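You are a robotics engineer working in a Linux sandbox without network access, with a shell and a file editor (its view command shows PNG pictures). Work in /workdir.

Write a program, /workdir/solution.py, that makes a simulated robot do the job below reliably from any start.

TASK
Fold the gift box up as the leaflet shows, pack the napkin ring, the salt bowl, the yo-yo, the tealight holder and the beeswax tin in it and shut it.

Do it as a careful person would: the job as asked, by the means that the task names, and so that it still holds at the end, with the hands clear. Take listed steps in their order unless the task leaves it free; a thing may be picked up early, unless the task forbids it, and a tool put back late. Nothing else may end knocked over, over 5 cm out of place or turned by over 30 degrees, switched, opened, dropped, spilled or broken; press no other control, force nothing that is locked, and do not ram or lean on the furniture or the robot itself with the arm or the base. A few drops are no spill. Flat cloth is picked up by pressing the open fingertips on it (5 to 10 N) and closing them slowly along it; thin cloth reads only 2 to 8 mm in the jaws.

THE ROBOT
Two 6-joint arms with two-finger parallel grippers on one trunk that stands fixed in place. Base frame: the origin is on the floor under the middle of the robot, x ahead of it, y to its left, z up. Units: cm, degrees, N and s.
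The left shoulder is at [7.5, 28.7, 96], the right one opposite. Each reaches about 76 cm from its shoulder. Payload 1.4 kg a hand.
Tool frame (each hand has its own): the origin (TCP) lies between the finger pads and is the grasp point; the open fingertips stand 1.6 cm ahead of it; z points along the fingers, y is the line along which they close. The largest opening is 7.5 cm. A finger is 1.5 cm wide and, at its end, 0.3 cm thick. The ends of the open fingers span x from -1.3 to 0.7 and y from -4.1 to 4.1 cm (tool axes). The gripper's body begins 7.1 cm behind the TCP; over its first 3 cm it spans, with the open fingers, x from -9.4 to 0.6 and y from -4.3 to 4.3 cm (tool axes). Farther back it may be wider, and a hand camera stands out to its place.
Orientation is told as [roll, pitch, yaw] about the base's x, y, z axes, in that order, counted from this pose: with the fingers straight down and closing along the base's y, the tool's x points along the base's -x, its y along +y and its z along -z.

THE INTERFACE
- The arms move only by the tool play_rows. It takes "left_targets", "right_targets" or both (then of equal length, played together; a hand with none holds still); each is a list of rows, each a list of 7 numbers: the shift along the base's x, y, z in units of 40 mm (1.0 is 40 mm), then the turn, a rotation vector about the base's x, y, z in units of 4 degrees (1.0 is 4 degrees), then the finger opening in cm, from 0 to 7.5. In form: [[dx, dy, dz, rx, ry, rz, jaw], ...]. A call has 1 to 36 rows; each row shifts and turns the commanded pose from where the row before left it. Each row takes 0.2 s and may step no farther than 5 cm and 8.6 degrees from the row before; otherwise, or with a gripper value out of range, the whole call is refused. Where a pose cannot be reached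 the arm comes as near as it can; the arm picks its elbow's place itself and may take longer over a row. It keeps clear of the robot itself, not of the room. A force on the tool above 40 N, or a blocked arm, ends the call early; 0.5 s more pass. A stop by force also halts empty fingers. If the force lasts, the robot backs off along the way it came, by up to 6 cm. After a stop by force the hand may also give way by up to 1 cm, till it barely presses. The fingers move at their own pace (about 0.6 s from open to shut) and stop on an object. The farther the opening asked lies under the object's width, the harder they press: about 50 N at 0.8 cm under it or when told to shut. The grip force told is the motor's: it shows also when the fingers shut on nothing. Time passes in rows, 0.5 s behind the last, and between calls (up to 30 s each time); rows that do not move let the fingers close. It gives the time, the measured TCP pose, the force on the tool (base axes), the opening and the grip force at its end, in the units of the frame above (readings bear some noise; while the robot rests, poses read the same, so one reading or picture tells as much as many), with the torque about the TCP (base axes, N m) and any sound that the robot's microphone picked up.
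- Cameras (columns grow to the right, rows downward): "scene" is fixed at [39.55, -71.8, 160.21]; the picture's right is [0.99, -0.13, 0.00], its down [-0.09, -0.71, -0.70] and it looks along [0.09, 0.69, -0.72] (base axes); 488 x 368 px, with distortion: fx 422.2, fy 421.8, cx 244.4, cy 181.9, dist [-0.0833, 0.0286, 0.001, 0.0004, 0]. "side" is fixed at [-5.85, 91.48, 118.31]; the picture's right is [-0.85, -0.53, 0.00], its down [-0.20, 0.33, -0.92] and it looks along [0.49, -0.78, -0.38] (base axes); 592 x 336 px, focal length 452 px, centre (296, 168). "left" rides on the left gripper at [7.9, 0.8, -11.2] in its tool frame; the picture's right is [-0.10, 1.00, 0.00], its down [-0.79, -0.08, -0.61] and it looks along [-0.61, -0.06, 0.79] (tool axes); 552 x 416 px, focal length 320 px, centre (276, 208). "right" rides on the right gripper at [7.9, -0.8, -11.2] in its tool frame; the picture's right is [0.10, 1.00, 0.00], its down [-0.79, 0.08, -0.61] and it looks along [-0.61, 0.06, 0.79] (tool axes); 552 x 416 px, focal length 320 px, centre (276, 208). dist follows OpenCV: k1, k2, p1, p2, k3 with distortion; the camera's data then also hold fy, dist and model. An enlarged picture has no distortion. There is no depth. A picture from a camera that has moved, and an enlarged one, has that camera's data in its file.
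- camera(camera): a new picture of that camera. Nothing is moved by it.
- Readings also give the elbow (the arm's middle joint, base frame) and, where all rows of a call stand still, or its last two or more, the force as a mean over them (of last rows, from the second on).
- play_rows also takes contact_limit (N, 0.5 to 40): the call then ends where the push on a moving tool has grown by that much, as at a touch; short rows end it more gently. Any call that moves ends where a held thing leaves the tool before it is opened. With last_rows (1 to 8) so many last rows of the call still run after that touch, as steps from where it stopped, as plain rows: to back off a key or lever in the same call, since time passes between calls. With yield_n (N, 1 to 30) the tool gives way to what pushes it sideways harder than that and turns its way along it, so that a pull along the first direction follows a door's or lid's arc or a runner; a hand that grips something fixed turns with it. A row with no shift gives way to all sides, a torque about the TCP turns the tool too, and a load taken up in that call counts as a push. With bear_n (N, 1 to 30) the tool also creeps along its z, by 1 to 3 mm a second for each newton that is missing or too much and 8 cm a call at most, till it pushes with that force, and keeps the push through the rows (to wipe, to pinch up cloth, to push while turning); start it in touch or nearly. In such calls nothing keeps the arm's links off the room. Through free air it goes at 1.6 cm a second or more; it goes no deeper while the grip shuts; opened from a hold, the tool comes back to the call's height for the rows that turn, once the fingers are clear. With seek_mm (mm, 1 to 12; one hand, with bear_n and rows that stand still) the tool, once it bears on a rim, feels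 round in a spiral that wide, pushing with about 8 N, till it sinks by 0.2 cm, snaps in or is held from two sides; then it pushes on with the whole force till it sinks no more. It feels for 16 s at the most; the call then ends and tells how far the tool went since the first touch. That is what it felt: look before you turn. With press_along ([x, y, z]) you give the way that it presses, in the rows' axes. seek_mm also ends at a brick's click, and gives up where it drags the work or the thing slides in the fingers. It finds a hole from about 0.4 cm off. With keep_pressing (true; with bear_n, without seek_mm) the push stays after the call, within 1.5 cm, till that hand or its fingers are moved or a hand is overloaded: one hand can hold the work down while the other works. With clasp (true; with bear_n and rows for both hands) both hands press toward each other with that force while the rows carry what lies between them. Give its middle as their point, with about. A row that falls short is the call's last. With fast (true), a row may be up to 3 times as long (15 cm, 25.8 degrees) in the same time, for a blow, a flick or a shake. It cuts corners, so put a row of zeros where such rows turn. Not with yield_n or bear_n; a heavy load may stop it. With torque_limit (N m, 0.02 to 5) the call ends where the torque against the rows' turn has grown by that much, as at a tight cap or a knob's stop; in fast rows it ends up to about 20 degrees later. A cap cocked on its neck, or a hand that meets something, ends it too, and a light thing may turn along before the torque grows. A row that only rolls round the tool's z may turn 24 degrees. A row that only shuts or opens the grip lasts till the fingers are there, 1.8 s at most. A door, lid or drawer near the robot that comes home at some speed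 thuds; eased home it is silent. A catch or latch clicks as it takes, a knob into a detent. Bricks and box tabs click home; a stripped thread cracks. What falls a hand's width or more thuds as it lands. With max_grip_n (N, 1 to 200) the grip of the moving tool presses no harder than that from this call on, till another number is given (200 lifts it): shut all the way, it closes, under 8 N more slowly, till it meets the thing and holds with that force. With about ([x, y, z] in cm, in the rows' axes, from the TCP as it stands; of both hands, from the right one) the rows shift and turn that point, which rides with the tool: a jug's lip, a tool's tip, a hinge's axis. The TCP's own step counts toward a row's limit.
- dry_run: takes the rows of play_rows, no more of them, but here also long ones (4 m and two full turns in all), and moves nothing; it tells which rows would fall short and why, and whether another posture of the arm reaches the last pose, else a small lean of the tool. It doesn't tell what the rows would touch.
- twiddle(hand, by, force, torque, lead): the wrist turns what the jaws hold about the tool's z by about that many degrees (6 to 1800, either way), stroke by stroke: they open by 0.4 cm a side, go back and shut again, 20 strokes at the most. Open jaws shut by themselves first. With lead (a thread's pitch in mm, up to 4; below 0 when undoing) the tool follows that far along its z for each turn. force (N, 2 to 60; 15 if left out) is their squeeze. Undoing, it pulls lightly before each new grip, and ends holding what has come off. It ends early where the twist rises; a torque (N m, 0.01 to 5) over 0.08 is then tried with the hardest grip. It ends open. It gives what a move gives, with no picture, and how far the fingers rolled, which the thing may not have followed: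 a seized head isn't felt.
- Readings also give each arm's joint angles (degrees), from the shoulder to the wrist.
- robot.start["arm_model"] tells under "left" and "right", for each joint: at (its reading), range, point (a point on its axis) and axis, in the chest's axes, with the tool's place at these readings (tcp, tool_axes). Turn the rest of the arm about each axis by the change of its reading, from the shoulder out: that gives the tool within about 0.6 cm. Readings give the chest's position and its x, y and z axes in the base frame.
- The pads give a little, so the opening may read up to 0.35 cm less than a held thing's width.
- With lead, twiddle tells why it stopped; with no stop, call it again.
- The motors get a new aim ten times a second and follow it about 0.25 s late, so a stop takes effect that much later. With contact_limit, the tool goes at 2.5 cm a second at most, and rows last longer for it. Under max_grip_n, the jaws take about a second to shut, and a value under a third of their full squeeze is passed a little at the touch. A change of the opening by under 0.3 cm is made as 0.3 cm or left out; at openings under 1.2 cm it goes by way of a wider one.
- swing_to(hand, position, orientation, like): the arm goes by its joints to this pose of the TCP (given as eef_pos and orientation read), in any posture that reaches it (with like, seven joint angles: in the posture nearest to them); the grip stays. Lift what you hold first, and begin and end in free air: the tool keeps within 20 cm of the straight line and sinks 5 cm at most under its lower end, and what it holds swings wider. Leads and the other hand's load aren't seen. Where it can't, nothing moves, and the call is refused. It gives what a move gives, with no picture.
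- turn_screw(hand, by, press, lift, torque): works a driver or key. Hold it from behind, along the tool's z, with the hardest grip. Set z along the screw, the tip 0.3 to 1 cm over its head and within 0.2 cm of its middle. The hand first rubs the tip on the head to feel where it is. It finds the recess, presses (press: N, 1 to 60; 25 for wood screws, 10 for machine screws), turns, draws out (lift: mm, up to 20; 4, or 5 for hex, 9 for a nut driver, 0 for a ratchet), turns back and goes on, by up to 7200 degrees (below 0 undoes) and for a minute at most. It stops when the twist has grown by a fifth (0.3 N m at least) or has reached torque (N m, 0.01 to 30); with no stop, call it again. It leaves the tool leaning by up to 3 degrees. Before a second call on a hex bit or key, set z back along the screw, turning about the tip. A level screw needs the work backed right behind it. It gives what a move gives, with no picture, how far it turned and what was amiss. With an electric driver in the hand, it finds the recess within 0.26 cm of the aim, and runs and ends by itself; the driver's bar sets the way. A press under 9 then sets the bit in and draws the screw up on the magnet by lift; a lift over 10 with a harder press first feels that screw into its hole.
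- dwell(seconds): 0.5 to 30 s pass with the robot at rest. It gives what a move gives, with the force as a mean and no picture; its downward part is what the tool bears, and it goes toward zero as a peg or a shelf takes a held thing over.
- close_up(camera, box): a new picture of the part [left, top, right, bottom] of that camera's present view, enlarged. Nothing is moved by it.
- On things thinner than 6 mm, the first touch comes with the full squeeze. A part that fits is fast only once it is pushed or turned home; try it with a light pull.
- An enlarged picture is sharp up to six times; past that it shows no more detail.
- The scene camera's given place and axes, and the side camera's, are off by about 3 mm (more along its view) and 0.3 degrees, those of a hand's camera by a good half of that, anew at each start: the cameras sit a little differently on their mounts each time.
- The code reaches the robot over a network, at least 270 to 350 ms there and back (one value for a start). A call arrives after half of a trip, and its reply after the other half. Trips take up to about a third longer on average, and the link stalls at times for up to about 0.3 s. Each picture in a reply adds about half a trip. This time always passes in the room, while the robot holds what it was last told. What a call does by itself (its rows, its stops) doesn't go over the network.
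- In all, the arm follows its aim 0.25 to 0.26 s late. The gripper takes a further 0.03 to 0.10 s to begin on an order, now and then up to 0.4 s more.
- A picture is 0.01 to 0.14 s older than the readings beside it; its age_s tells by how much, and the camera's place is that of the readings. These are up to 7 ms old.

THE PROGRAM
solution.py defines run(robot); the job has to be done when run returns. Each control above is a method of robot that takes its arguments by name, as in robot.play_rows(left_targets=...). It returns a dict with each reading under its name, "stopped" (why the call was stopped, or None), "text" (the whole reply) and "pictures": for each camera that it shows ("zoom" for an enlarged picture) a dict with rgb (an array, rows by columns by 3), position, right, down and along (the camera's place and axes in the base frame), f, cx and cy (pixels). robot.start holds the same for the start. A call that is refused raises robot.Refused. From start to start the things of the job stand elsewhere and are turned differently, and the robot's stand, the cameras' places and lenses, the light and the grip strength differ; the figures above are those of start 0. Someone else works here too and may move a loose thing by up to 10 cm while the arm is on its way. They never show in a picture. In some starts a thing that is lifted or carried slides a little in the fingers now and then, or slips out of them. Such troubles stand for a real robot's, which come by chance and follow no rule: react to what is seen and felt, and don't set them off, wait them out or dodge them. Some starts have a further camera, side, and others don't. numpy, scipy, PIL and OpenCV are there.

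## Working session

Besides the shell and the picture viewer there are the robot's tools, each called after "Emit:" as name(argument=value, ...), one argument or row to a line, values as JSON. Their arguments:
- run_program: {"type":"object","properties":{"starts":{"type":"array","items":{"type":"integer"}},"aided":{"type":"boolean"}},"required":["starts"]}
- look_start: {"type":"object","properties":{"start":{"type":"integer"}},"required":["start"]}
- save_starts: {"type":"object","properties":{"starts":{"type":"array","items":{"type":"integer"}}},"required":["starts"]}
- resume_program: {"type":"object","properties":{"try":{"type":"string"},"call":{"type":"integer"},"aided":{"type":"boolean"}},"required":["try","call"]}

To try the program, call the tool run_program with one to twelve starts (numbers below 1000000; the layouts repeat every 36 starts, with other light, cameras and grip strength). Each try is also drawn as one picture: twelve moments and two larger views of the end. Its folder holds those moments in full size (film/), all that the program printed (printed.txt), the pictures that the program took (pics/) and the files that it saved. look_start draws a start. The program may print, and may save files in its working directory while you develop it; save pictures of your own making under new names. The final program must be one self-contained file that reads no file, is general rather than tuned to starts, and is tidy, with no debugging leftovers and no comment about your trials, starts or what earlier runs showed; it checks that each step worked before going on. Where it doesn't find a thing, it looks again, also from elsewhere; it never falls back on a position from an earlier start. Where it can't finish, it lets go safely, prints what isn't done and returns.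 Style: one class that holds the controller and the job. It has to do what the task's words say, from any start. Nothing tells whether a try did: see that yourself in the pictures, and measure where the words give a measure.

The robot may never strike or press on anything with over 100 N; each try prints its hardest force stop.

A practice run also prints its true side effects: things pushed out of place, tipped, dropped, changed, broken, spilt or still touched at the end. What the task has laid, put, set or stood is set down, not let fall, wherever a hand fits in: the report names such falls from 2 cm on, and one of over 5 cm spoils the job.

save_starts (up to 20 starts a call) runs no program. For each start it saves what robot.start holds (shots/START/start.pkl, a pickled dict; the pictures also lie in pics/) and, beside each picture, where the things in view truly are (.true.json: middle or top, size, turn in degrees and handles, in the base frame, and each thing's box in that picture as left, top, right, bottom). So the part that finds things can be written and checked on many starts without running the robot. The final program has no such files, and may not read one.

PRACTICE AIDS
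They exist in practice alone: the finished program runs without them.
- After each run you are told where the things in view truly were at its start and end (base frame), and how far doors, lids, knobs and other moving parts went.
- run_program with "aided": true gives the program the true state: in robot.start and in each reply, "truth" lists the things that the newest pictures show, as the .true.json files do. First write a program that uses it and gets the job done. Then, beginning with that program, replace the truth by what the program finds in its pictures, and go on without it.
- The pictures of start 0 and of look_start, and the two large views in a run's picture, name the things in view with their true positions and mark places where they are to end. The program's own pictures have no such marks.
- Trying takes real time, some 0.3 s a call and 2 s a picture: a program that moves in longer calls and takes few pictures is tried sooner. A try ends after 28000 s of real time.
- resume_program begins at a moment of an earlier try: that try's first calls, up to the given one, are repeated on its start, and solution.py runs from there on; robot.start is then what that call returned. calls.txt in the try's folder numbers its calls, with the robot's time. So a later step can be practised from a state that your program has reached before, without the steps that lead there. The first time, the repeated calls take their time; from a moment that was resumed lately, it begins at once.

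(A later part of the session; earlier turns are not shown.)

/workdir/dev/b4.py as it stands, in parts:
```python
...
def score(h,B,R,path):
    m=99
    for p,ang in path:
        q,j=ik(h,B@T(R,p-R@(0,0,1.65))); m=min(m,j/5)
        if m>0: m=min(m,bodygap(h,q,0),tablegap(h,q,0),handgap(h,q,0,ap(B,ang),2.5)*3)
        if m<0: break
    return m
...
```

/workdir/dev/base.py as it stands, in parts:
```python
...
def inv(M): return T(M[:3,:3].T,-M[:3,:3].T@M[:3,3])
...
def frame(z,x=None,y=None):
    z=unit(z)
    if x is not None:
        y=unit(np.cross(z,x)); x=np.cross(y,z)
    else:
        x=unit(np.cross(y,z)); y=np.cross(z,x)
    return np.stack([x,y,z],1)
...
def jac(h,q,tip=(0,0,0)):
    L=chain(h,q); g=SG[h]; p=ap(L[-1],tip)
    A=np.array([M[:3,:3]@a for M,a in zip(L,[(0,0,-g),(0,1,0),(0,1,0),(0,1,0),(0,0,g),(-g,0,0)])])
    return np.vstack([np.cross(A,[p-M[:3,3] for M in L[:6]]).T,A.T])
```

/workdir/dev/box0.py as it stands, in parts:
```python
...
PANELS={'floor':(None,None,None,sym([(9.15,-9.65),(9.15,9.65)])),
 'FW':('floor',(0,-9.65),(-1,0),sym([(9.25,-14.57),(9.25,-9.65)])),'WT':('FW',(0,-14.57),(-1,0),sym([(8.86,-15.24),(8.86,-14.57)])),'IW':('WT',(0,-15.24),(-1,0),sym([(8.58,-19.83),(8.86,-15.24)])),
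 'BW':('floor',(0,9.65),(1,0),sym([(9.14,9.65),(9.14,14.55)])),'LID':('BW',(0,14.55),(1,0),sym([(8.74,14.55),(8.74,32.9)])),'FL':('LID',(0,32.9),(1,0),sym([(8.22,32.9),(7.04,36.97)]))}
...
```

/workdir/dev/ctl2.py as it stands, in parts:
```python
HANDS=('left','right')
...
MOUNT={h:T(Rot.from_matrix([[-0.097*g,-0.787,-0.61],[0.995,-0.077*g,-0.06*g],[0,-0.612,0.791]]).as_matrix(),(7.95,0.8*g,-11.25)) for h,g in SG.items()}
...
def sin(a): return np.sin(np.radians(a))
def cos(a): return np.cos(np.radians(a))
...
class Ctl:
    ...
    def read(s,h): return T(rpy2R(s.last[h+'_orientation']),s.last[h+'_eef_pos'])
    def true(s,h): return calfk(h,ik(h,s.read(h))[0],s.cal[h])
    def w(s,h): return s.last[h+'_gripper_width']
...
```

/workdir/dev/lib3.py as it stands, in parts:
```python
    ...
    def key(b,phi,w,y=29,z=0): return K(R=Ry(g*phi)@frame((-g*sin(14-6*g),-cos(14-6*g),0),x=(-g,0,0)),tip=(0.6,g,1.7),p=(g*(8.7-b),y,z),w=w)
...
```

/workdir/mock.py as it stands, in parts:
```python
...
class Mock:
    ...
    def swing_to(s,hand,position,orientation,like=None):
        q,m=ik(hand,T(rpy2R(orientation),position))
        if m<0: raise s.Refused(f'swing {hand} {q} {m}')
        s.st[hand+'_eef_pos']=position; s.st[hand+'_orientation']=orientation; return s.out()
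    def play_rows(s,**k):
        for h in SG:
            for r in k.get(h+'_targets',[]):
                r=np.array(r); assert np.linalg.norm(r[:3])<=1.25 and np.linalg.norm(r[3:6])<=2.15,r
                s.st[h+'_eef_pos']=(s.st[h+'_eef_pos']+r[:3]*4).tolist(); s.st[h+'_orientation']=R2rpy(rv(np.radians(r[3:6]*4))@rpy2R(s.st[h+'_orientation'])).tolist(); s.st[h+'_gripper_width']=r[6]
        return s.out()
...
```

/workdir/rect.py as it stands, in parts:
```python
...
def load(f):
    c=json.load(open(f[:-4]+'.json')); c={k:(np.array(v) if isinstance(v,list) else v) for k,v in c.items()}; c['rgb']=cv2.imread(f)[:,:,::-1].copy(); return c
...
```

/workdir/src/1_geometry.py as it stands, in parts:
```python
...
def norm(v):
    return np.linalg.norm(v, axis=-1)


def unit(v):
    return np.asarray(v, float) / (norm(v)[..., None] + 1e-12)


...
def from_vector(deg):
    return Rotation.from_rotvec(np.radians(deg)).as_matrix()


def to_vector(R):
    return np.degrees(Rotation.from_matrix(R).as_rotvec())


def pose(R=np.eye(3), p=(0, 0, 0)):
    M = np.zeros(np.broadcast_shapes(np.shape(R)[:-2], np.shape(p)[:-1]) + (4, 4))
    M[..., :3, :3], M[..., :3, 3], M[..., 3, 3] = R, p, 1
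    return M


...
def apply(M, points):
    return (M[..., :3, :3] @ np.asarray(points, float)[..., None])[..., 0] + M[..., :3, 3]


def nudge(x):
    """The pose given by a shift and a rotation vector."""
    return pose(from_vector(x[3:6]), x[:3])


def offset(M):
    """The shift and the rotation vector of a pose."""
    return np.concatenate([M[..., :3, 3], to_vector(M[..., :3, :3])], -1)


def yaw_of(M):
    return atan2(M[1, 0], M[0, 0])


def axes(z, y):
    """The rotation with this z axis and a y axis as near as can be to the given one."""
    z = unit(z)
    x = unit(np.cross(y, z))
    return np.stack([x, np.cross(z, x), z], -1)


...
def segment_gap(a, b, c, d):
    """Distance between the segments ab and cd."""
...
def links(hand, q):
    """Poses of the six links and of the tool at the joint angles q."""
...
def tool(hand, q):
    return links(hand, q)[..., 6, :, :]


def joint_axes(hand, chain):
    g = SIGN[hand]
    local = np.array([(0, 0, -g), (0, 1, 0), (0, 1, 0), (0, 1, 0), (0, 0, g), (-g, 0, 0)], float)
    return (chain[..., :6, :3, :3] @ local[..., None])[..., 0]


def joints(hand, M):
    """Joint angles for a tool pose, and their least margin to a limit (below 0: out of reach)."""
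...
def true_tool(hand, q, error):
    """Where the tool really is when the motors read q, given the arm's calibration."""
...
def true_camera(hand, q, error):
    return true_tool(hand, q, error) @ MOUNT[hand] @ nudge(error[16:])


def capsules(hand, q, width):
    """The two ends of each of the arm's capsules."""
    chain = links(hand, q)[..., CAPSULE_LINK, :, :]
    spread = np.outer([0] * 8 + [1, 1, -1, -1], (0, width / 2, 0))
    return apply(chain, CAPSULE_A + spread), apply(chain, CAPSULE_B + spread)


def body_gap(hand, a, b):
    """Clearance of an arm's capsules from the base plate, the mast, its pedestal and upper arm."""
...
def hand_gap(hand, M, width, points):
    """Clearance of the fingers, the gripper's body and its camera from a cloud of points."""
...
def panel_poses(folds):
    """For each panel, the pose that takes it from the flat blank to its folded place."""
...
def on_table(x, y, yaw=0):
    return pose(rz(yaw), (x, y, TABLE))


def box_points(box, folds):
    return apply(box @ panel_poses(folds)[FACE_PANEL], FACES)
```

```bash
cd /workdir && cat > src/2_pictures.py <<'E'

# ---------------------------------------------------------------------------------- pictures
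# A view is a dict: rgb, the camera's pose and lens, clear (pixels that no arm hides) and card
# (how card-like each pixel is, 0 to 1).

CELL = 0.5                                   # the table is mapped on a grid of this pitch
GRID = np.stack(np.meshgrid(np.arange(0, 95, CELL), np.arange(-65, 95, CELL), indexing='ij'), -1)


def pixels(view, points):
    """Where points, given in the camera's own axes, lie in its picture."""
    return points[..., :2] / np.maximum(points[..., 2:], 1) * view['f'] + view['centre']


def sample(image, uv):
    return cv2.remap(image, uv.astype(np.float32), None, cv2.INTER_LINEAR)


def from_above(view, image, height=0.0):
    """An image laid onto the grid at this height over the table, and which cells it shows."""
    points = apply(inv(view['pose']), np.insert(GRID, 2, TABLE + height, -1))
    uv = pixels(view, points)
    shown = (sample(view['clear'], uv) > 0.99) & (points[..., 2] > 1)
    return sample(image.astype(np.float32), uv), shown


def draw(view, solids):
    """The silhouette of convex solids, each given by its corners in the camera's axes."""
    mask = np.zeros(view['rgb'].shape[:2], np.uint8)
    for corners in solids:
        hull = cv2.convexHull(np.round(pixels(view, corners) * 16).astype(np.int32))
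        cv2.fillConvexPoly(mask, hull, 1, cv2.LINE_8, 4)
    return mask


def draw_box(view, poses):
    corners = apply((inv(view['pose']) @ poses)[CORNER_PANEL], CORNERS)
    return draw(view, [corners[CORNER_PANEL == k] for k in range(len(PANELS))])


def grown(mask, radius):
    disc = cv2.getStructuringElement(cv2.MORPH_ELLIPSE, (2 * radius + 1,) * 2)
    return cv2.dilate(mask.astype(np.uint8), disc) > 0


def climb(score, x, steps, scales):
    """Pattern search: step each parameter up and down, ever more finely, while the score grows."""
    best = score(x)
    for scale in scales:
        better = True
        while better:
            better = False
            for i, way in itertools.product(np.flatnonzero(steps), (1, -1)):
                trial = x.copy()
                trial[i] += way * scale * steps[i]
                value = score(trial)
                if value > best:
                    best, x, better = value, trial, True
    return x


def match_outline(view, poses, reach):
    """Looks across the model's outline for the card's true edge, up to reach pixels away.

    Gives the edge points for which one was found (panel, place on the panel, normal in the picture,
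    place found in the picture) and how many were looked for.
    """
    to_camera = (inv(view['pose']) @ poses)[EDGE_PANEL]
    low, high = EDGES[:, :3], EDGES[:, :3] + (0, 0, THICKNESS)
    uv_low, uv_high, ahead = (pixels(view, apply(to_camera, p))
                              for p in (low, high, low + 0.01 * EDGES[:, 3:]))
    normal = unit(ahead - uv_low) @ ((0, 1), (-1, 0))
    normal = np.vstack([normal, -normal])
    both = np.tile(np.arange(len(EDGES)), 2)
    upper = ((uv_high - uv_low)[both] * normal).sum(1, keepdims=True) > 0
    local, uv = np.where(upper, high[both], low[both]), np.where(upper, uv_high[both], uv_low[both])

    def across(image, steps):
        return sample(image, uv[:, None] + np.asarray(steps)[:, None] * normal[:, None])

    covered = across(draw_box(view, poses).astype(np.float32), (-3, 2, 4, 7))
    outer = ((covered[:, 0] > 0.5) & (covered[:, 1:].max(1) < 0.3)
             & (across(view['clear'], (-reach - 2, 0, reach + 2)).min(1) > 0.99))
    steps = np.arange(-reach - 2.5, reach + 2.6, 0.5)
    colour, card = across(view['rgb'], steps), across(view['card'], steps)
    slope = norm(colour[:, 2:-6] - colour[:, 6:-2])
    fall, steps = card[:, :-8] - card[:, 8:], steps[4:-4]
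    k = 1 + np.argmax((slope * fall * (1 - 0.4 * abs(steps) / reach))[:, 1:-1], 1)
    rows = np.arange(len(k))
    a, b, c = (slope[rows, k + i] for i in (-1, 0, 1))
    shift = steps[k] + 0.5 * np.clip(0.5 * (a - c) / np.minimum(a - 2 * b + c, -1e-6), -1, 1)
    found = outer & (fall[rows, k] > 0.3)
    return [v[found] for v in (EDGE_PANEL[both], local, normal, uv + shift[:, None] * normal)], outer.sum()


def fit_box(views, box, folds, spread, free=()):
    """Fits the box's pose and the free folds to the card seen in the views.

    spread tells how far the pose may be off (shifts and turns); free maps a fold to its possible
    range. Gives the pose, the folds, the share of the outline that fits, and the pose's weights.
    """
    free = dict(free)
    x = np.r_[np.zeros(6), [folds.get(name, 0) for name in free]]
    spread = np.r_[spread, np.full(len(free), 30)]
    weights = [(view['card'] - 0.5) * view['clear'] for view in views]
    start = x.copy()

    def model(x):
        return box @ nudge(x) @ panel_poses({**folds, **dict(zip(free, x[6:]))})

    def cover(x):
        poses = model(x)
        inside = sum(w[draw_box(view, poses) > 0].sum() for view, w in zip(views, weights))
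        return inside - 10 * np.sum(((x - start) / spread) ** 2)

    def misfit(x):
        poses, gaps = model(x), []
        for view, (panel, local, normal, uv) in zip(views, matches):
            points = apply((inv(view['pose']) @ poses)[panel], local)
            gaps.append(((pixels(view, points) - uv) * normal).sum(1))
        return np.r_[np.concatenate(gaps), (x - start) / spread * reach]

    steps = np.r_[1, 1, 0, 0, 0, 2.5, np.full(len(free), 5)]
    x = climb(cover, x, steps * (np.arange(len(x)) < 6), (2, 1, 0.5))
    for i, (least, most) in enumerate(free.values(), 6):
        x = max((np.r_[x[:i], a, x[i + 1:]] for a in np.arange(least, most + 1, 5)), key=cover)
    x = climb(cover, x, steps, (1, 0.5, 0.25))
    for reach in (10, 6, 3, 2):
        matches, sought = zip(*(match_outline(view, model(x), reach) for view in views))
        result = least_squares(misfit, x, loss='cauchy', f_scale=reach / 4, x_scale='jac', max_nfev=15)
        x = result.x
    fitting = np.sum(abs(result.fun[:-len(x)]) < 1.2)
    weight = np.linalg.cholesky((result.jac.T @ result.jac)[:6, :6] / max(fitting, 100)).T
    return box @ nudge(x), dict(zip(free, x[6:])), fitting / max(sum(sought), 60), weight


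def table_and_card(view):
    """The colours of the table and of the card, from a view that shows both."""
    colours, shown = from_above(view, view['rgb'])
    colours = colours[shown & (abs(GRID - (42, 12)) < (13, 43)).all(-1)]
    if len(colours) < 500:
        return None
    table = np.median(colours[colours[:, 0] <= np.percentile(colours[:, 0], 30)], 0)
    warmth = colours[:, 0] - colours[:, 2] * table[0] / table[2]
    card = np.median(colours[warmth >= np.percentile(warmth, 90)], 0)
    for _ in range(3):
        darker = norm(colours - table) < norm(colours - card)
        if darker.all() or not darker.any():
            return None
        table, card = np.median(colours[darker], 0), np.median(colours[~darker], 0)
    return (table, card) if card[0] - card[2] * table[0] / table[2] > 15 else None


def search_box(views, folds):
    """The place and turn on the table at which the box's plan best matches the card in the views."""
    plans = [from_above(view, view['card'] - 0.5, THICKNESS) for view in views]
    evidence = sum(card * shown for card, shown in plans) / np.maximum(sum(s for _, s in plans), 1)
    evidence = np.pad(cv2.blur(evidence.astype(np.float32), (3, 3))[::2, ::2], 42)
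    corners, found = apply(panel_poses(folds)[CORNER_PANEL], CORNERS), []
    for yaw in range(-180, 180, 3):
        cells = np.round(((corners @ rz(yaw).T)[:, 1::-1] / (2 * CELL) + 42) * 16).astype(np.int32)
        plan = np.zeros((85, 85), np.uint8)
        for k in range(len(PANELS)):
            cv2.fillConvexPoly(plan, cv2.convexHull(cells[CORNER_PANEL == k]), 1, cv2.LINE_8, 4)
        pattern = (2.0 * plan - grown(plan, 4)).astype(np.float32)
        _, score, _, (j, i) = cv2.minMaxLoc(cv2.matchTemplate(evidence, pattern, cv2.TM_CCORR))
        found.append((score, *GRID[2 * i, 2 * j], yaw))
    return on_table(*max(found)[1:])

E
cat > src/3_control.py <<'E'

Key = dict


class GiftBoxJob:
    """The controller of both arms, and the job.

    A hand moves from key to key. A key may give, in self.frame: at or by (where the tip is to be),
    R (the tool's axes) and push (a force to bear with); also tip (x on the fingertip, and which
    finger: -1, 1, or 0 for midway), width (the opening) and squeeze (how far under it the jaws are
    sent); and its pace: speed (cm a row), turn (degrees a row) and rows (the least number).
    """

    def __init__(self, robot):
        self.robot = robot
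        self.reply = robot.start
        self.frame = np.eye(4)
        self.error = {hand: USUAL_ERROR.copy() for hand in HANDS}
        self.command = {hand: self.reading(hand) for hand in HANDS}
        self.aim, self.sent, self.posture = {}, {}, {}
        self.heading = {hand: np.zeros(6) for hand in HANDS}
        self.heard = []
        for hand in HANDS:
            self.adopt(hand)
        self.colours = {}
        self.box = None
        self.folds = {}
        self.gifts = {}
        self.packed = set()
        self.bare = None
        self.backdrop = np.array(list(itertools.product([52], range(-24, 57, 3), range(74, 105, 3))))

    # -------------------------------------------------------------------------------- moving

    def reading(self, hand):
        turn = Rotation.from_euler('xyz', self.reply[hand + '_orientation'], degrees=True)
        return pose(turn.as_matrix() @ FINGERS_DOWN, self.reply[hand + '_eef_pos'])

    def angles(self, hand):
        return joints(hand, self.reading(hand))[0]

    def opening(self, hand):
        return float(np.clip(self.reply[hand + '_gripper_width'], 0, 7.5))

    def place_of(self, hand):
        return true_tool(hand, self.angles(hand), self.error[hand])

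    def adopt(self, hand):
        """Takes where the hand is as where it is meant to be."""
        self.aim[hand] = dict(pose=self.place_of(hand), width=self.opening(hand), squeeze=0,
                              tip=(0, 0), push=np.zeros(3))
        self.posture[hand] = self.angles(hand)
        self.sent[hand] = (self.reading(hand), self.opening(hand))

    def motor_angles(self, hand, wanted):
        """What the motors have to read for the tool truly to be at the wanted pose."""
        asked = wanted
        for _ in range(3):
            got = true_tool(hand, joints(hand, asked)[0], self.error[hand])
            asked = pose(wanted[..., :3, :3] @ inv(got[..., :3, :3]) @ asked[..., :3, :3],
                         (asked + wanted - got)[..., :3, 3])
        return joints(hand, asked)

    @staticmethod
    def tip_point(tip, width):
        return np.array((tip[0], tip[1] * width / 2, TIP))

    def resolve(self, aim, key):
        """The aim that a key leads to from the given one."""
        new = {**aim, **{name: key[name] for name in ('width', 'squeeze', 'tip') if name in key}}
        turn = self.frame[:3, :3]
        R = turn @ key['R'] if 'R' in key else aim['pose'][:3, :3]
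        at = apply(aim['pose'], self.tip_point(new['tip'], aim['width'])) + turn @ key.get('by', (0, 0, 0))
        if 'at' in key:
            at = apply(self.frame, key['at'])
        new['pose'] = pose(R, at - R @ self.tip_point(new['tip'], new['width']))
        if 'push' in key:
            new['push'] = turn @ key['push']
        return new

    @staticmethod
    def rows_needed(start, end, key):
        step = offset(inv(start['pose']) @ end['pose'])
        return int(np.ceil(max(norm(step[:3]) / key.get('speed', 2), norm(step[3:]) / key.get('turn', 6),
                               norm(end['push'] - start['push']) / 3, key.get('rows', 1)) - 1e-6))

    def target(self, hand, start, end, share):
        """The pose and opening to command this far between two aims.

        The soft joints are led by what the push will bend them and by what friction holds back.
        """
        def mix(a, b):
            return a + share * (b - a)

        tips = [self.tip_point(end['tip'], aim['width']) for aim in (start, end)]
        R = start['pose'][:3, :3]
        R = R @ from_vector(share * to_vector(R.T @ end['pose'][:3, :3]))
        at = mix(apply(start['pose'], tips[0]), apply(end['pose'], tips[1]))
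        q, margin = self.motor_angles(hand, pose(R, at - R @ mix(*tips)))
        if margin < -15:
            raise RuntimeError(f"the {hand} hand can't reach")
        chain = links(hand, q)
        levers = np.cross(joint_axes(hand, chain), at - chain[:6, :3, 3]) / 100
        q = q + np.degrees(levers @ mix(start['push'], end['push']) / STIFFNESS)
        q = np.clip(q, LOWEST, HIGHEST)
        self.heading[hand] = np.clip(self.heading[hand] + (q - self.posture[hand]) / 0.08, -1, 1)
        self.posture[hand] = q
        jaw = float(np.clip(mix(start['width'], end['width']) - end['squeeze'], 0, 7.5))
        if abs(jaw - self.sent[hand][1]) < 0.299 and 0 < jaw < 7.5:
            jaw = self.sent[hand][1]
        self.sent[hand] = (tool(hand, q + FRICTION_LAG * self.heading[hand]), jaw)
        return self.sent[hand]

    def row(self, hand, goal, jaw):
        """The row that takes the commanded pose to the goal, rounded as the robot rounds it."""
        now = self.command[hand]
        shift, turn = goal[:3, 3] - now[:3, 3], to_vector(goal[:3, :3] @ now[:3, :3].T)
        shift = np.round(shift * 4.9 / max(norm(shift), 4.9), 2)
        turn = np.round(turn * 8.4 / max(norm(turn), 8.4), 1)
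        self.command[hand] = pose(from_vector(turn) @ now[:3, :3], now[:3, 3] + shift)
        return np.r_[shift / 4, turn / 4, jaw].tolist()

    def send(self, targets, **limits):
        rows = {hand + '_targets': [self.row(hand, *t) for t in targets[hand]] for hand in targets}
        self.reply = self.robot.play_rows(**rows, **limits)
        self.heard += re.findall(r'\w+', str(self.reply.get('heard') or ''))
        for hand in HANDS:
            if self.reply['stopped'] or f'{hand} hand out of reach' in self.reply['text']:
                self.command[hand] = self.reading(hand)
        return self.reply['stopped']

    def play(self, targets, **limits):
        """Plays the targets, call by call. Card slipping from the jaws is no reason to stop."""
        done, count = 0, len(next(iter(targets.values())))
        while done < count:
            stopped = self.send({hand: targets[hand][done:done + 36] for hand in targets}, **limits)
            if not stopped:
                done += 36
                continue
            if 'left the tool' not in stopped:
                raise RuntimeError(stopped.split(';')[0])
            row = re.search(r'row (\d+)', stopped)
            done += max(int(row[1]) - 1, 1) if row else 1
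            for idle in set(HANDS) - set(targets):
                self.send({idle: [self.sent[idle]]})

    def move_both(self, paths, hold=0, **limits):
        """Moves the hands through their lists of keys in step, then holds for so many rows."""
        targets = {hand: [] for hand in paths}
        try:
            for keys in itertools.zip_longest(*paths.values(), fillvalue={}):
                ends = {hand: self.resolve(self.aim[hand], key) for hand, key in zip(paths, keys)}
                count = max(self.rows_needed(self.aim[h], ends[h], key) for h, key in zip(paths, keys))
                for hand, i in itertools.product(paths, range(1, count + 1)):
                    targets[hand].append(self.target(hand, self.aim[hand], ends[hand], i / count))
                self.aim.update(ends)
            self.play({hand: rows + rows[-1:] * hold for hand, rows in targets.items()}, **limits)
        except (RuntimeError, self.robot.Refused):
            for hand in HANDS:
                self.adopt(hand)
            raise

    def move(self, hand, *keys, **options):
        self.move_both({hand: keys}, **options)

    def wait(self, seconds):
        self.reply = self.robot.dwell(seconds=seconds)

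    def obstacles(self):
        """A cloud of points on all that stands on the table."""
        rim = np.array([(3 * cos(a), 3 * sin(a), 2.5) for a in range(0, 360, 45)] + [(0, 0, 2.5)])
        clouds = [self.backdrop] + [apply(place, rim) for place in self.gifts.values()]
        return np.vstack(clouds if self.box is None else clouds + [box_points(self.box, self.folds)])

    def clearance(self, hand, q, width, points):
        """For each posture, its gaps to the robot's body, the table, the points and the other arm."""
        a, b = capsules(hand, q, width)
        other = OTHER[hand]
        c, d = capsules(other, joints(other, self.aim[other]['pose'])[0], self.opening(other))
        arms = segment_gap(a[:, :, None], b[:, :, None], c, d) - RADIUS[:, None] - RADIUS
        thin = points[::4]
        wrist = segment_gap(a[:, 1:6, None], b[:, 1:6, None], thin, thin) - RADIUS[1:6, None]
        things = np.minimum(wrist.min((1, 2)), hand_gap(hand, tool(hand, q), width, points))
        table = (np.minimum(a, b)[..., 2] - RADIUS).min(1) - TABLE
        return np.stack([body_gap(hand, a, b), table, things, arms.min((1, 2))], 1)

    def plan(self, hand, start, goal, width):
        """A list of postures that leads clear of everything from the start to the goal."""
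        points = self.obstacles()
        ends = self.clearance(hand, np.array([start, goal]), width, points)
        needed = np.minimum(ends.min(0) - 0.3, (2.5, 5.5, 2, 3.5))

        def line(a, b, step):
            return np.linspace(a, b, int(abs(b - a).max() / step) + 2)

        def free(a, b):
            return all((self.clearance(hand, line(a, b, step), width, points) >= needed).all()
                       for step in (15, 2.5))

        def nearest(tree, q):
            return min(tree, key=lambda branch: norm(branch[-1] - q))

        random = np.random.default_rng(0)
        trees, way = ([[start]], [[goal]]), [start, goal] if free(start, goal) else None
        for i in range(0 if way else 2500):
            guess = (start + goal) / 2 + random.normal(size=6) * min(10 + i, 50)
            guess = np.clip(guess, LOWEST + 9, HIGHEST - 9)
            branch = nearest(trees[i % 2], guess)
            guess = branch[-1] + (guess - branch[-1]) * 20 / max(abs(guess - branch[-1]).max(), 20)
            if free(branch[-1], guess):
                trees[i % 2].append(branch + [guess])
                meeting = nearest(trees[1 - i % 2], guess)
                if free(meeting[-1], guess):
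                    way = (branch + [guess] + meeting[::-1])[::-1 if i % 2 else 1]
                    break
        if not way:
            raise RuntimeError(f'the {hand} arm finds no free way')
        postures = []
        while len(way) > 1:
            j = next(j for j in range(len(way) - 1, 0, -1) if j == 1 or free(way[0], way[j]))
            postures += list(line(way[0], way[j], 6)[1:])
            way = way[j:]
        return postures

    def travel(self, hand, key):
        """Takes the hand through free air to a key."""
        aim, goal = self.aim[hand], self.resolve(self.aim[hand], key)
        end, margin = joints(hand, goal['pose'])
        if margin < -4:
            raise RuntimeError(f"the {hand} hand can't reach")
        way = self.plan(hand, joints(hand, aim['pose'])[0], end, aim['width'])
        keys = [Key(R=M[:3, :3], at=apply(M, (0, 0, TIP)), tip=(0, 0), speed=4.5, turn=8.3)
                for M in inv(self.frame) @ tool(hand, np.array(way))]
        self.move(hand, *keys, {name: goal[name] for name in ('tip', 'width', 'squeeze')}, hold=1)
        asked = self.sent[hand][0]
        astray = offset(inv(asked) @ self.reading(hand))
        if norm(astray[:3]) > 0.9 or norm(astray[3:]) > 2:
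            turn = Rotation.from_matrix(asked[:3, :3] @ FINGERS_DOWN).as_euler('xyz', degrees=True)
            self.reply = self.robot.swing_to(hand=hand, position=asked[:3, 3].tolist(),
                                             orientation=turn.tolist(),
                                             like=np.insert(self.posture[hand], 2, 0).tolist())
            self.command[hand] = asked

    def take_posture(self, hand, q, **jaws):
        M = inv(self.frame) @ tool(hand, q)
        self.travel(hand, Key(R=M[:3, :3], at=apply(M, (0, 0, TIP)), tip=(0, 0), **jaws))

    def park(self, hand):
        """Takes the arm out of the other one's way."""
        rest = np.array((-35.0, 5, 90, 65, 90, 0))
        if abs(joints(hand, self.aim[hand]['pose'])[0] - rest).max() > 10:
            self.take_posture(hand, rest)

    def ease(self, hand, keys):
        """How much room the arm has at the tightest of these keys, leaving the box aside."""
        aims = list(itertools.accumulate(keys, self.resolve, initial=self.aim[hand]))[1:]
        poses = np.array([aim['pose'] for aim in aims])
        q, margin = joints(hand, poses)
        if margin.min() < -5:
            return margin.min() / 4
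        gaps = self.clearance(hand, q, aims[0]['width'], self.backdrop).min(0)
        return min(self.motor_angles(hand, poses)[1].min() / 4, gaps[0] - 1, gaps[2])

E
cat > src/4_seeing.py <<'E'
    # -------------------------------------------------------------------------------- seeing

    def own_fingers(self, view, hand, width):
        """The pixels of a hand's camera that its own gripper hides."""
        solids = [[(x, y, -7) for x in (0.6, -10) for y in (-6, 6)] + [(-10, y, -16) for y in (-6, 6)]]
        for g in (1, -1):
            solids.append([(x, g * (width / 2 + y), z)
                           for z, back, thick in ((1.6, -0.7, 0.3), (-3, -4.5, 1.9), (-7, -9.4, 2.6))
                           for x in (0.6, back) for y in (0, thick)])
        return grown(draw(view, [apply(inv(MOUNT[hand]), solid) for solid in solids]), 11)

    def make_view(self, camera, picture):
        rgb, f = picture['rgb'], picture['f']
        centre = np.array((picture['cx'], picture['cy'])) - 0.5
        if 'dist' in picture:
            lens, plain = (np.array([(f, 0, centre[0]), (0, fy, centre[1]), (0, 0, 1)])
                           for fy in (picture.get('fy', f), f))
            rgb = cv2.undistort(rgb, lens, np.array(picture['dist'], float), None, plain)
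        view = dict(camera=camera, rgb=cv2.GaussianBlur(rgb.astype(np.float32), (0, 0), 0.7), f=f,
                    centre=centre, pose=pose(axes(picture['along'], picture['down']), picture['position']))
        hidden = np.zeros(rgb.shape[:2], np.uint8)
        if camera in HANDS:
            view['angles'] = self.angles(camera)
            view['pose'] = true_camera(camera, view['angles'], self.error[camera])
            hidden[self.own_fingers(view, camera, self.opening(camera))] = 1
        for hand in set(HANDS) - {camera}:
            ends = capsules(hand, joints(hand, self.place_of(hand))[0], self.opening(hand))
            beads = apply(inv(view['pose']), np.linspace(*ends, 12)).reshape(-1, 3)
            for bead, radius in zip(beads, np.tile(RADIUS + 1.8, 12)):
                if bead[2] > 0.3 * norm(bead):
                    cv2.circle(hidden, pixels(view, bead).astype(int), int(f * radius / bead[2]), 1, -1)
        view['clear'] = (hidden == 0).astype(np.float32)
        colours = self.colours.get(camera) or table_and_card(view)
        if colours:
            view['table'], view['tan'] = colours
            warmth = np.array((1, 0, -view['table'][0] / view['table'][2]), np.float32)
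            view['card'] = np.clip(2.5 * (view['rgb'] @ warmth) / (view['tan'] @ warmth) - 0.4, 0, 1)
        return view

    def shot(self, camera):
        return self.make_view(camera, self.robot.camera(camera=camera)['pictures'][camera])

    def viewpoints(self, hand, points, toward, distance, scatter=0.25):
        """Free postures that show the points from about this way and distance, and their merits."""
        random = np.random.default_rng(1)
        count, middle = 5000, points.mean(0)
        way = unit(unit(toward) + random.normal(size=(count, 3)) * scatter)
        away = distance * random.uniform(0.75, 1.3, (count, 1))
        cameras = pose(axes(way, random.normal(size=(count, 3))) @ rx(random.uniform(-22, -8, count))
                       @ ry(random.uniform(-15, 15, count)), middle - way * away)
        q, margin = joints(hand, cameras @ inv(MOUNT[hand]))
        kept = np.flatnonzero((margin > 9) & (abs(q[:, 4] - 90) < 60))[:250]
        if len(kept):
            gaps = self.clearance(hand, q[kept], self.aim[hand]['width'], self.obstacles())
            kept = kept[(gaps > (3, 7, 3, 4)).all(1)]
        if not len(kept):
            if scatter > 0.9:
                raise RuntimeError(f'the {hand} hand finds no place to look from')
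            return self.viewpoints(hand, points, toward, distance * 1.15, scatter + 0.2)
        picture = self.robot.start['pictures'][hand]
        lens = dict(rgb=picture['rgb'], f=picture['f'], centre=(picture['cx'], picture['cy']))
        clear = (~self.own_fingers(lens, hand, self.aim[hand]['width'])).astype(np.float32)
        clear[:12] = clear[:, :12] = clear[:, -12:] = 0
        shown = sample(clear, pixels(lens, apply(inv(cameras[kept])[:, None], points))) > 0.9
        other = OTHER[hand]
        a, b = capsules(other, self.angles(other), self.opening(other))
        eyes = cameras[kept, None, None, :3, 3]
        shown &= (segment_gap(eyes, points[:, None], a, b) > RADIUS + 1.5).all(-1)
        merit = shown.mean(1) - 0.6 * norm(way[kept] - unit(toward)) ** 2 - 0.2 * away[kept, 0] / distance
        return q[kept], merit

    def view_of(self, hand, points, toward=(0, 0, -1), distance=35):
        """Goes to a good place near by from which to see the points, and takes a picture."""
        q, merit = self.viewpoints(hand, points, toward, distance)
        self.take_posture(hand, q[np.argmax(merit - abs(q - self.angles(hand)).max(1) / 600)])
        return self.shot(hand)

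    def find_blank(self):
        """Finds the flat blank, roughly, in the pictures of all cameras."""
        for attempt in range(2):
            views = [self.shot(camera) for camera in self.robot.start['pictures']]
            views = [view for view in views if 'card' in view]
            box = search_box(views, {}) if views else None
            for view in sorted(views, key=lambda view: view['camera'] in HANDS):
                slack = 3 if view['camera'] in HANDS else 0.1
                seen, _, share, _ = fit_box([view], box, {}, (3, 3, slack, slack, slack, 6))
                if share > 0.6:
                    self.box = on_table(*seen[:2, 3], yaw_of(seen))
                    return
            for hand in HANDS:
                self.take_posture(hand, (15 + 15 * attempt, -5, 75, 78, 90, 0))
        raise RuntimeError("the box's blank is nowhere to be seen")

    def solve_errors(self, sightings, first):
        """Fits both arms' calibration and the blank's place to the sightings; gives the misfit."""
        def split(x):
            return dict(zip(HANDS, USUAL_ERROR + ERROR_SPREAD * x[3:].reshape(2, -1)))

        def blank(x):
            return first @ pose(rz(x[2]), (x[0], x[1], 0))

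        def misfit(x):
            gaps = []
            for hand, error in split(x).items():
                if sightings[hand]:
                    q, seen, weight = map(np.array, zip(*sightings[hand]))
                    off = offset(inv(true_camera(hand, q, error) @ seen) @ blank(x))
                    gaps.append(4 * (weight @ off[..., None]).ravel())
            return np.r_[np.concatenate(gaps), x]

        result = least_squares(misfit, np.zeros(3 + 2 * len(USUAL_ERROR)), method='lm', ftol=1e-3)
        self.error, self.box = split(result.x), blank(result.x)
        for hand in HANDS:
            self.aim[hand]['pose'] = true_tool(hand, self.posture[hand], self.error[hand])
        return norm(result.fun[:-len(result.x)].reshape(-1, 6)) / 4

    def calibrate(self):
        """Learns where the hands truly are, by looking at the blank from many postures."""
        self.find_blank()
        sightings, first = {hand: [] for hand in HANDS}, self.box
        for hand in HANDS:
            self.park(OTHER[hand])
            self.move(hand, Key(width=0, squeeze=0))
            outline = apply(self.box, CORNERS[(CORNERS[:, 1] < 20) & (CORNERS[:, 2] == 0)][::2])
            q, merit = self.viewpoints(hand, outline, (0, 0, -1), 36, 0.45)
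            q = q[np.argsort(-merit)[:max(len(q) * 2 // 3, 12)]]
            chosen = [0]
            while len(chosen) < 11:
                chosen.append(np.argmax(norm((q[:, None] - q[chosen]) * (1, 1, 1, 1, 1, 0.6)).min(1)))
            here = q[0]
            while chosen:
                chosen.sort(key=lambda i: abs(q[i] - here).max())
                here = q[chosen.pop(0)]
                self.take_posture(hand, here)
                view = self.shot(hand)
                if 'card' not in view:
                    continue
                seen, _, share, weight = fit_box([view], self.box, {}, (8, 8, 8, 15, 15, 15))
                if share > 0.6:
                    self.colours[hand] = view['table'], view['tan']
                    sightings[hand].append((view['angles'], inv(view['pose']) @ seen, weight))
                    misfits = self.solve_errors(sightings, first)
            if len(sightings[hand]) < 8 or misfits.max() > 2.5:
                raise RuntimeError(f"the {hand} hand's pictures of the blank don't agree")

E
cat > /tmp/c.py <<'E'
import pickle,json,glob,time
exec(''.join(open(f).read() for f in sorted(glob.glob('src/[1-4]*.py'))))
np.set_printoptions(precision=2,suppress=True,linewidth=200)
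class R:
    Refused=KeyError
    def __init__(s,n): s.start=pickle.load(open(f'shots/{n}/start.pkl','rb'))
    def camera(s,camera): return s.start
out=[]
for n in range(36):
    j=GiftBoxJob(R(n)); t=time.time()
    tr=[t for f in glob.glob(f'shots/{n}/pics/*.true.json') for t in json.load(open(f))['things'] if t['name']=='gift box'][0]
    j.robot.start['pictures'].pop('side')
    try: j.find_blank(); out.append('%d:%.1f,%.1f,%.1f'%(n,*(j.box[:2,3]-tr['centre'][:2]),yaw_of(j.box)-tr['yaw']))
    except Exception as e: out.append(f'{n}:FAIL {e}')
print(' '.join(out),time.time()-t)
ims=[]
for n,c in ((3,'left'),(3,'right'),(25,'scene')):
    j=GiftBoxJob(R(n)); v=j.shot(c); im=v['rgb'].copy(); im[cv2.Canny(v['clear'].astype(np.uint8)*255,50,100)>0]=(255,0,0); ims.append(cv2.resize(im,(552,416)))
im=cv2.imread(sorted(glob.glob('runs/073*/pics/*right.png'))[-1])[...,::-1].astype(np.float32); v=j.shot('right'); im[cv2.Canny(j.own_fingers(v,'right',0).astype(np.uint8)*255,50,100)>0]=(255,0,0); ims[1]=im
cv2.imwrite('pics/m.png',np.hstack(ims)[...,::-1])
E
python3 /tmp/c.py
```

```text
0:0.2,0.6,0.5 1:-0.3,0.2,0.6 2:-0.6,0.2,0.2 3:0.7,-0.6,-0.2 4:0.1,0.0,0.1 5:-0.2,-0.2,0.3 6:-0.1,-0.8,-0.1 7:0.1,-0.0,0.3 8:-0.5,-0.6,-0.4 9:-0.5,-0.2,-0.2 10:-0.4,0.0,-0.2 11:-0.3,-0.5,0.0 12:-0.0,0.2,0.2 13:0.0,0.2,-0.2 14:0.1,0.5,0.1 15:0.4,0.1,0.2 16:-0.2,0.0,0.3 17:0.2,-0.5,0.2 18:-0.2,-0.1,-0.0 19:0.4,-0.6,0.4 20:1.2,-0.5,0.4 21:-0.9,-0.3,-0.0 22:0.0,-0.1,0.5 23:0.2,-0.4,-0.1 24:0.8,-0.4,-0.2 25:0.1,-0.7,0.4 26:0.1,-0.4,0.6 27:-0.4,-0.6,-0.3 28:0.1,0.3,-0.1 29:-0.4,0.3,-0.4 30:0.0,-0.2,-0.2 31:-0.1,-0.1,-0.1 32:-0.6,0.4,-0.5 33:0.3,-0.7,0.1 34:0.1,-0.2,0.2 35:0.4,0.5,0.1 0.29785943031311035[ WARN:0@11.883] global loadsave.cpp:1063 imwrite_ Unsupported depth image for selected encoder is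 fallbacked to CV_8U.
```

View /workdir/pics/m.png

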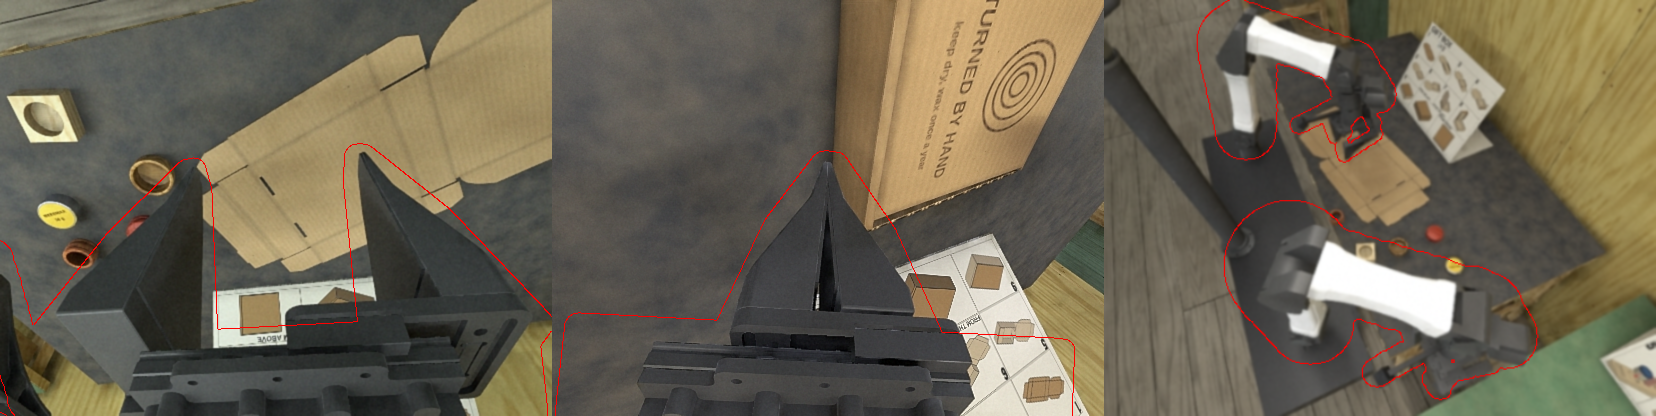

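```bash
cd /workdir && sed -i 's/for x in (0.6, -10) for y in (-6, 6)/for x in (1.2, -10) for y in (-6, 6)/' src/4_seeing.py && cat > dev/load.py <<'E'
import pickle,json,glob,time,sys
exec(''.join(open(f).read() for f in sorted(glob.glob('/workdir/src/[1-8]*.py'))))
np.set_printoptions(precision=2,suppress=True,linewidth=200)
class Saved:
    Refused=KeyError
    def __init__(s,n): s.start=pickle.load(open(f'/workdir/shots/{n%36}/start.pkl','rb'))
    def camera(s,camera): return s.start
def truth(n): return {t['name']:t for f in glob.glob(f'/workdir/shots/{n%36}/pics/*.true.json') for t in json.load(open(f))['things']}
def show(ims,cols):
    ims=[np.clip(i,0,255).astype(np.uint8) for i in ims]; ims+=[ims[0]*0]*(-len(ims)%cols)
    cv2.imwrite('/workdir/pics/m.png',np.vstack([np.hstack(ims[i:i+cols]) for i in range(0,len(ims),cols)])[...,::-1])
NAMES=('napkin ring','salt bowl','yo-yo','tealight holder','beeswax tin')
E
cat > /tmp/c.py <<'E'
exec(open('dev/load.py').read())
rows={k:[] for k in NAMES}
for n in range(36):
  for h in HANDS:
    j=GiftBoxJob(Saved(n)); v=j.shot(h)
    if 'card' not in v: continue
    for t in json.load(open(glob.glob(f'shots/{n}/pics/*{h}*.true.json')[0]))['things']:
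        b=[x for k,x in t.items() if 'box' in k]
        if t['name'] in rows and b:
            l,tp,r,bt=b[0]; u,w=int(l+r)//2,int(tp+bt)//2
            if 45<u<507 and 45<w<370 and v['clear'][int(tp):int(bt),int(l):int(r)].mean()>0.93:
                s=np.s_[w-45:w+45,u-45:u+45]; rows[t['name']].append(np.hstack([v['rgb'][s],np.dstack([v['card'][s]*255]*3)]))
show([cv2.resize(i,None,fx=1.2,fy=1.2) for k in NAMES for i in (rows[k]*7)[:7]],7)
print([(k,truth(0)[k]) for k in NAMES[:1]])
E
python3 /tmp/c.py
```

```text
[('napkin ring', {'name': 'napkin ring', 'centre': [45.6, -28.0, 75.2], 'size': [4.6, 4.4, 2.4], 'yaw': -80.0, 'tilt': 0, 'foot_top_z': [74.0, 76.4], 'box': [42, 201, 79, 231]})]
```

View /workdir/pics/m.png

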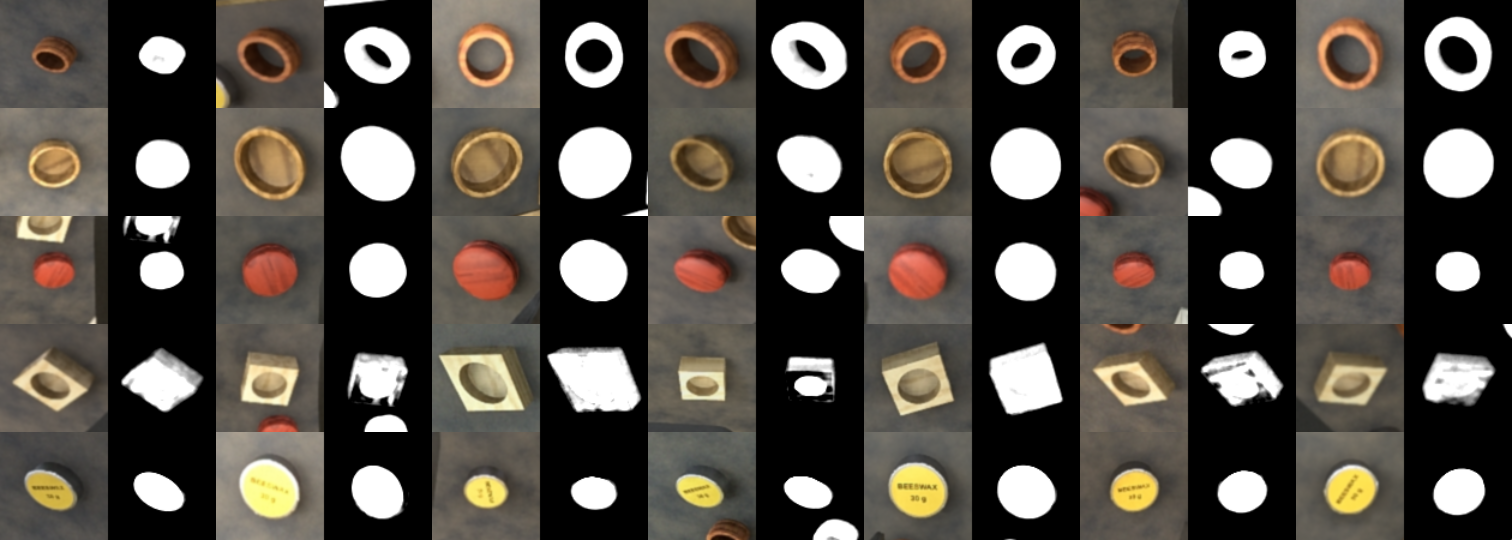

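```bash
cd /workdir && cat >> /tmp/c.py <<'E'
S={k:[] for k in NAMES}
for n in range(36):
  for h in HANDS:
    j=GiftBoxJob(Saved(n)); v=j.shot(h)
    b=truth(n)['gift box']; m=draw_box(v,on_table(*b['centre'][:2],b['yaw'])@panel_poses({}))*v['clear']
    if 'card' not in v or m.sum()<15000: continue
    for t in json.load(open(glob.glob(f'shots/{n}/pics/*{h}*.true.json')[0]))['things']:
        if t['name'] in rows:
            l,tp,r,bt=t['box']; s=np.s_[tp:bt,l:r]
            if v['clear'][s].mean()>0.93 and l>0 and tp>0 and r<551:
                c=v['rgb'][s][(v['card'][s]>0.5)|(v['rgb'][s][...,0]>0.85*v['tan'][0])].mean(0); S[t['name']].append(-np.diff(np.log(c/v['tan'])))
for k in S: print(k,len(S[k]),np.median(S[k],0),np.min(S[k],0),np.max(S[k],0))
E
python3 /tmp/c.py | tail -5
```

```text
[('napkin ring', {'name': 'napkin ring', 'centre': [45.6, -28.0, 75.2], 'size': [4.6, 4.4, 2.4], 'yaw': -80.0, 'tilt': 0, 'foot_top_z': [74.0, 76.4], 'box': [42, 201, 79, 231]})]Traceback (most recent call last):
  File "/tmp/c.py", line 23, in <module>
    l,tp,r,bt=t['box']; s=np.s_[tp:bt,l:r]
              ~^^^^^^^
KeyError: 'box'
```

```bash
cd /workdir && sed -i "s/if t\['name'\] in rows:/if t['name'] in rows and 'box' in t:/" /tmp/c.py && python3 /tmp/c.py | tail -5
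```

```text
napkin ring 27 [0.27 0.08] [0.15 0.02] [0.3  0.14]
salt bowl 26 [0.07 0.12] [0.04 0.09] [0.09 0.15]
yo-yo 27 [ 0.6  -0.09] [ 0.53 -0.12] [ 0.64 -0.06]
tealight holder 21 [-0.07 -0.07] [-0.13 -0.12] [-0.06 -0.05]
beeswax tin 18 [-0.06  0.35] [-0.17  0.09] [-0.03  0.43]
```

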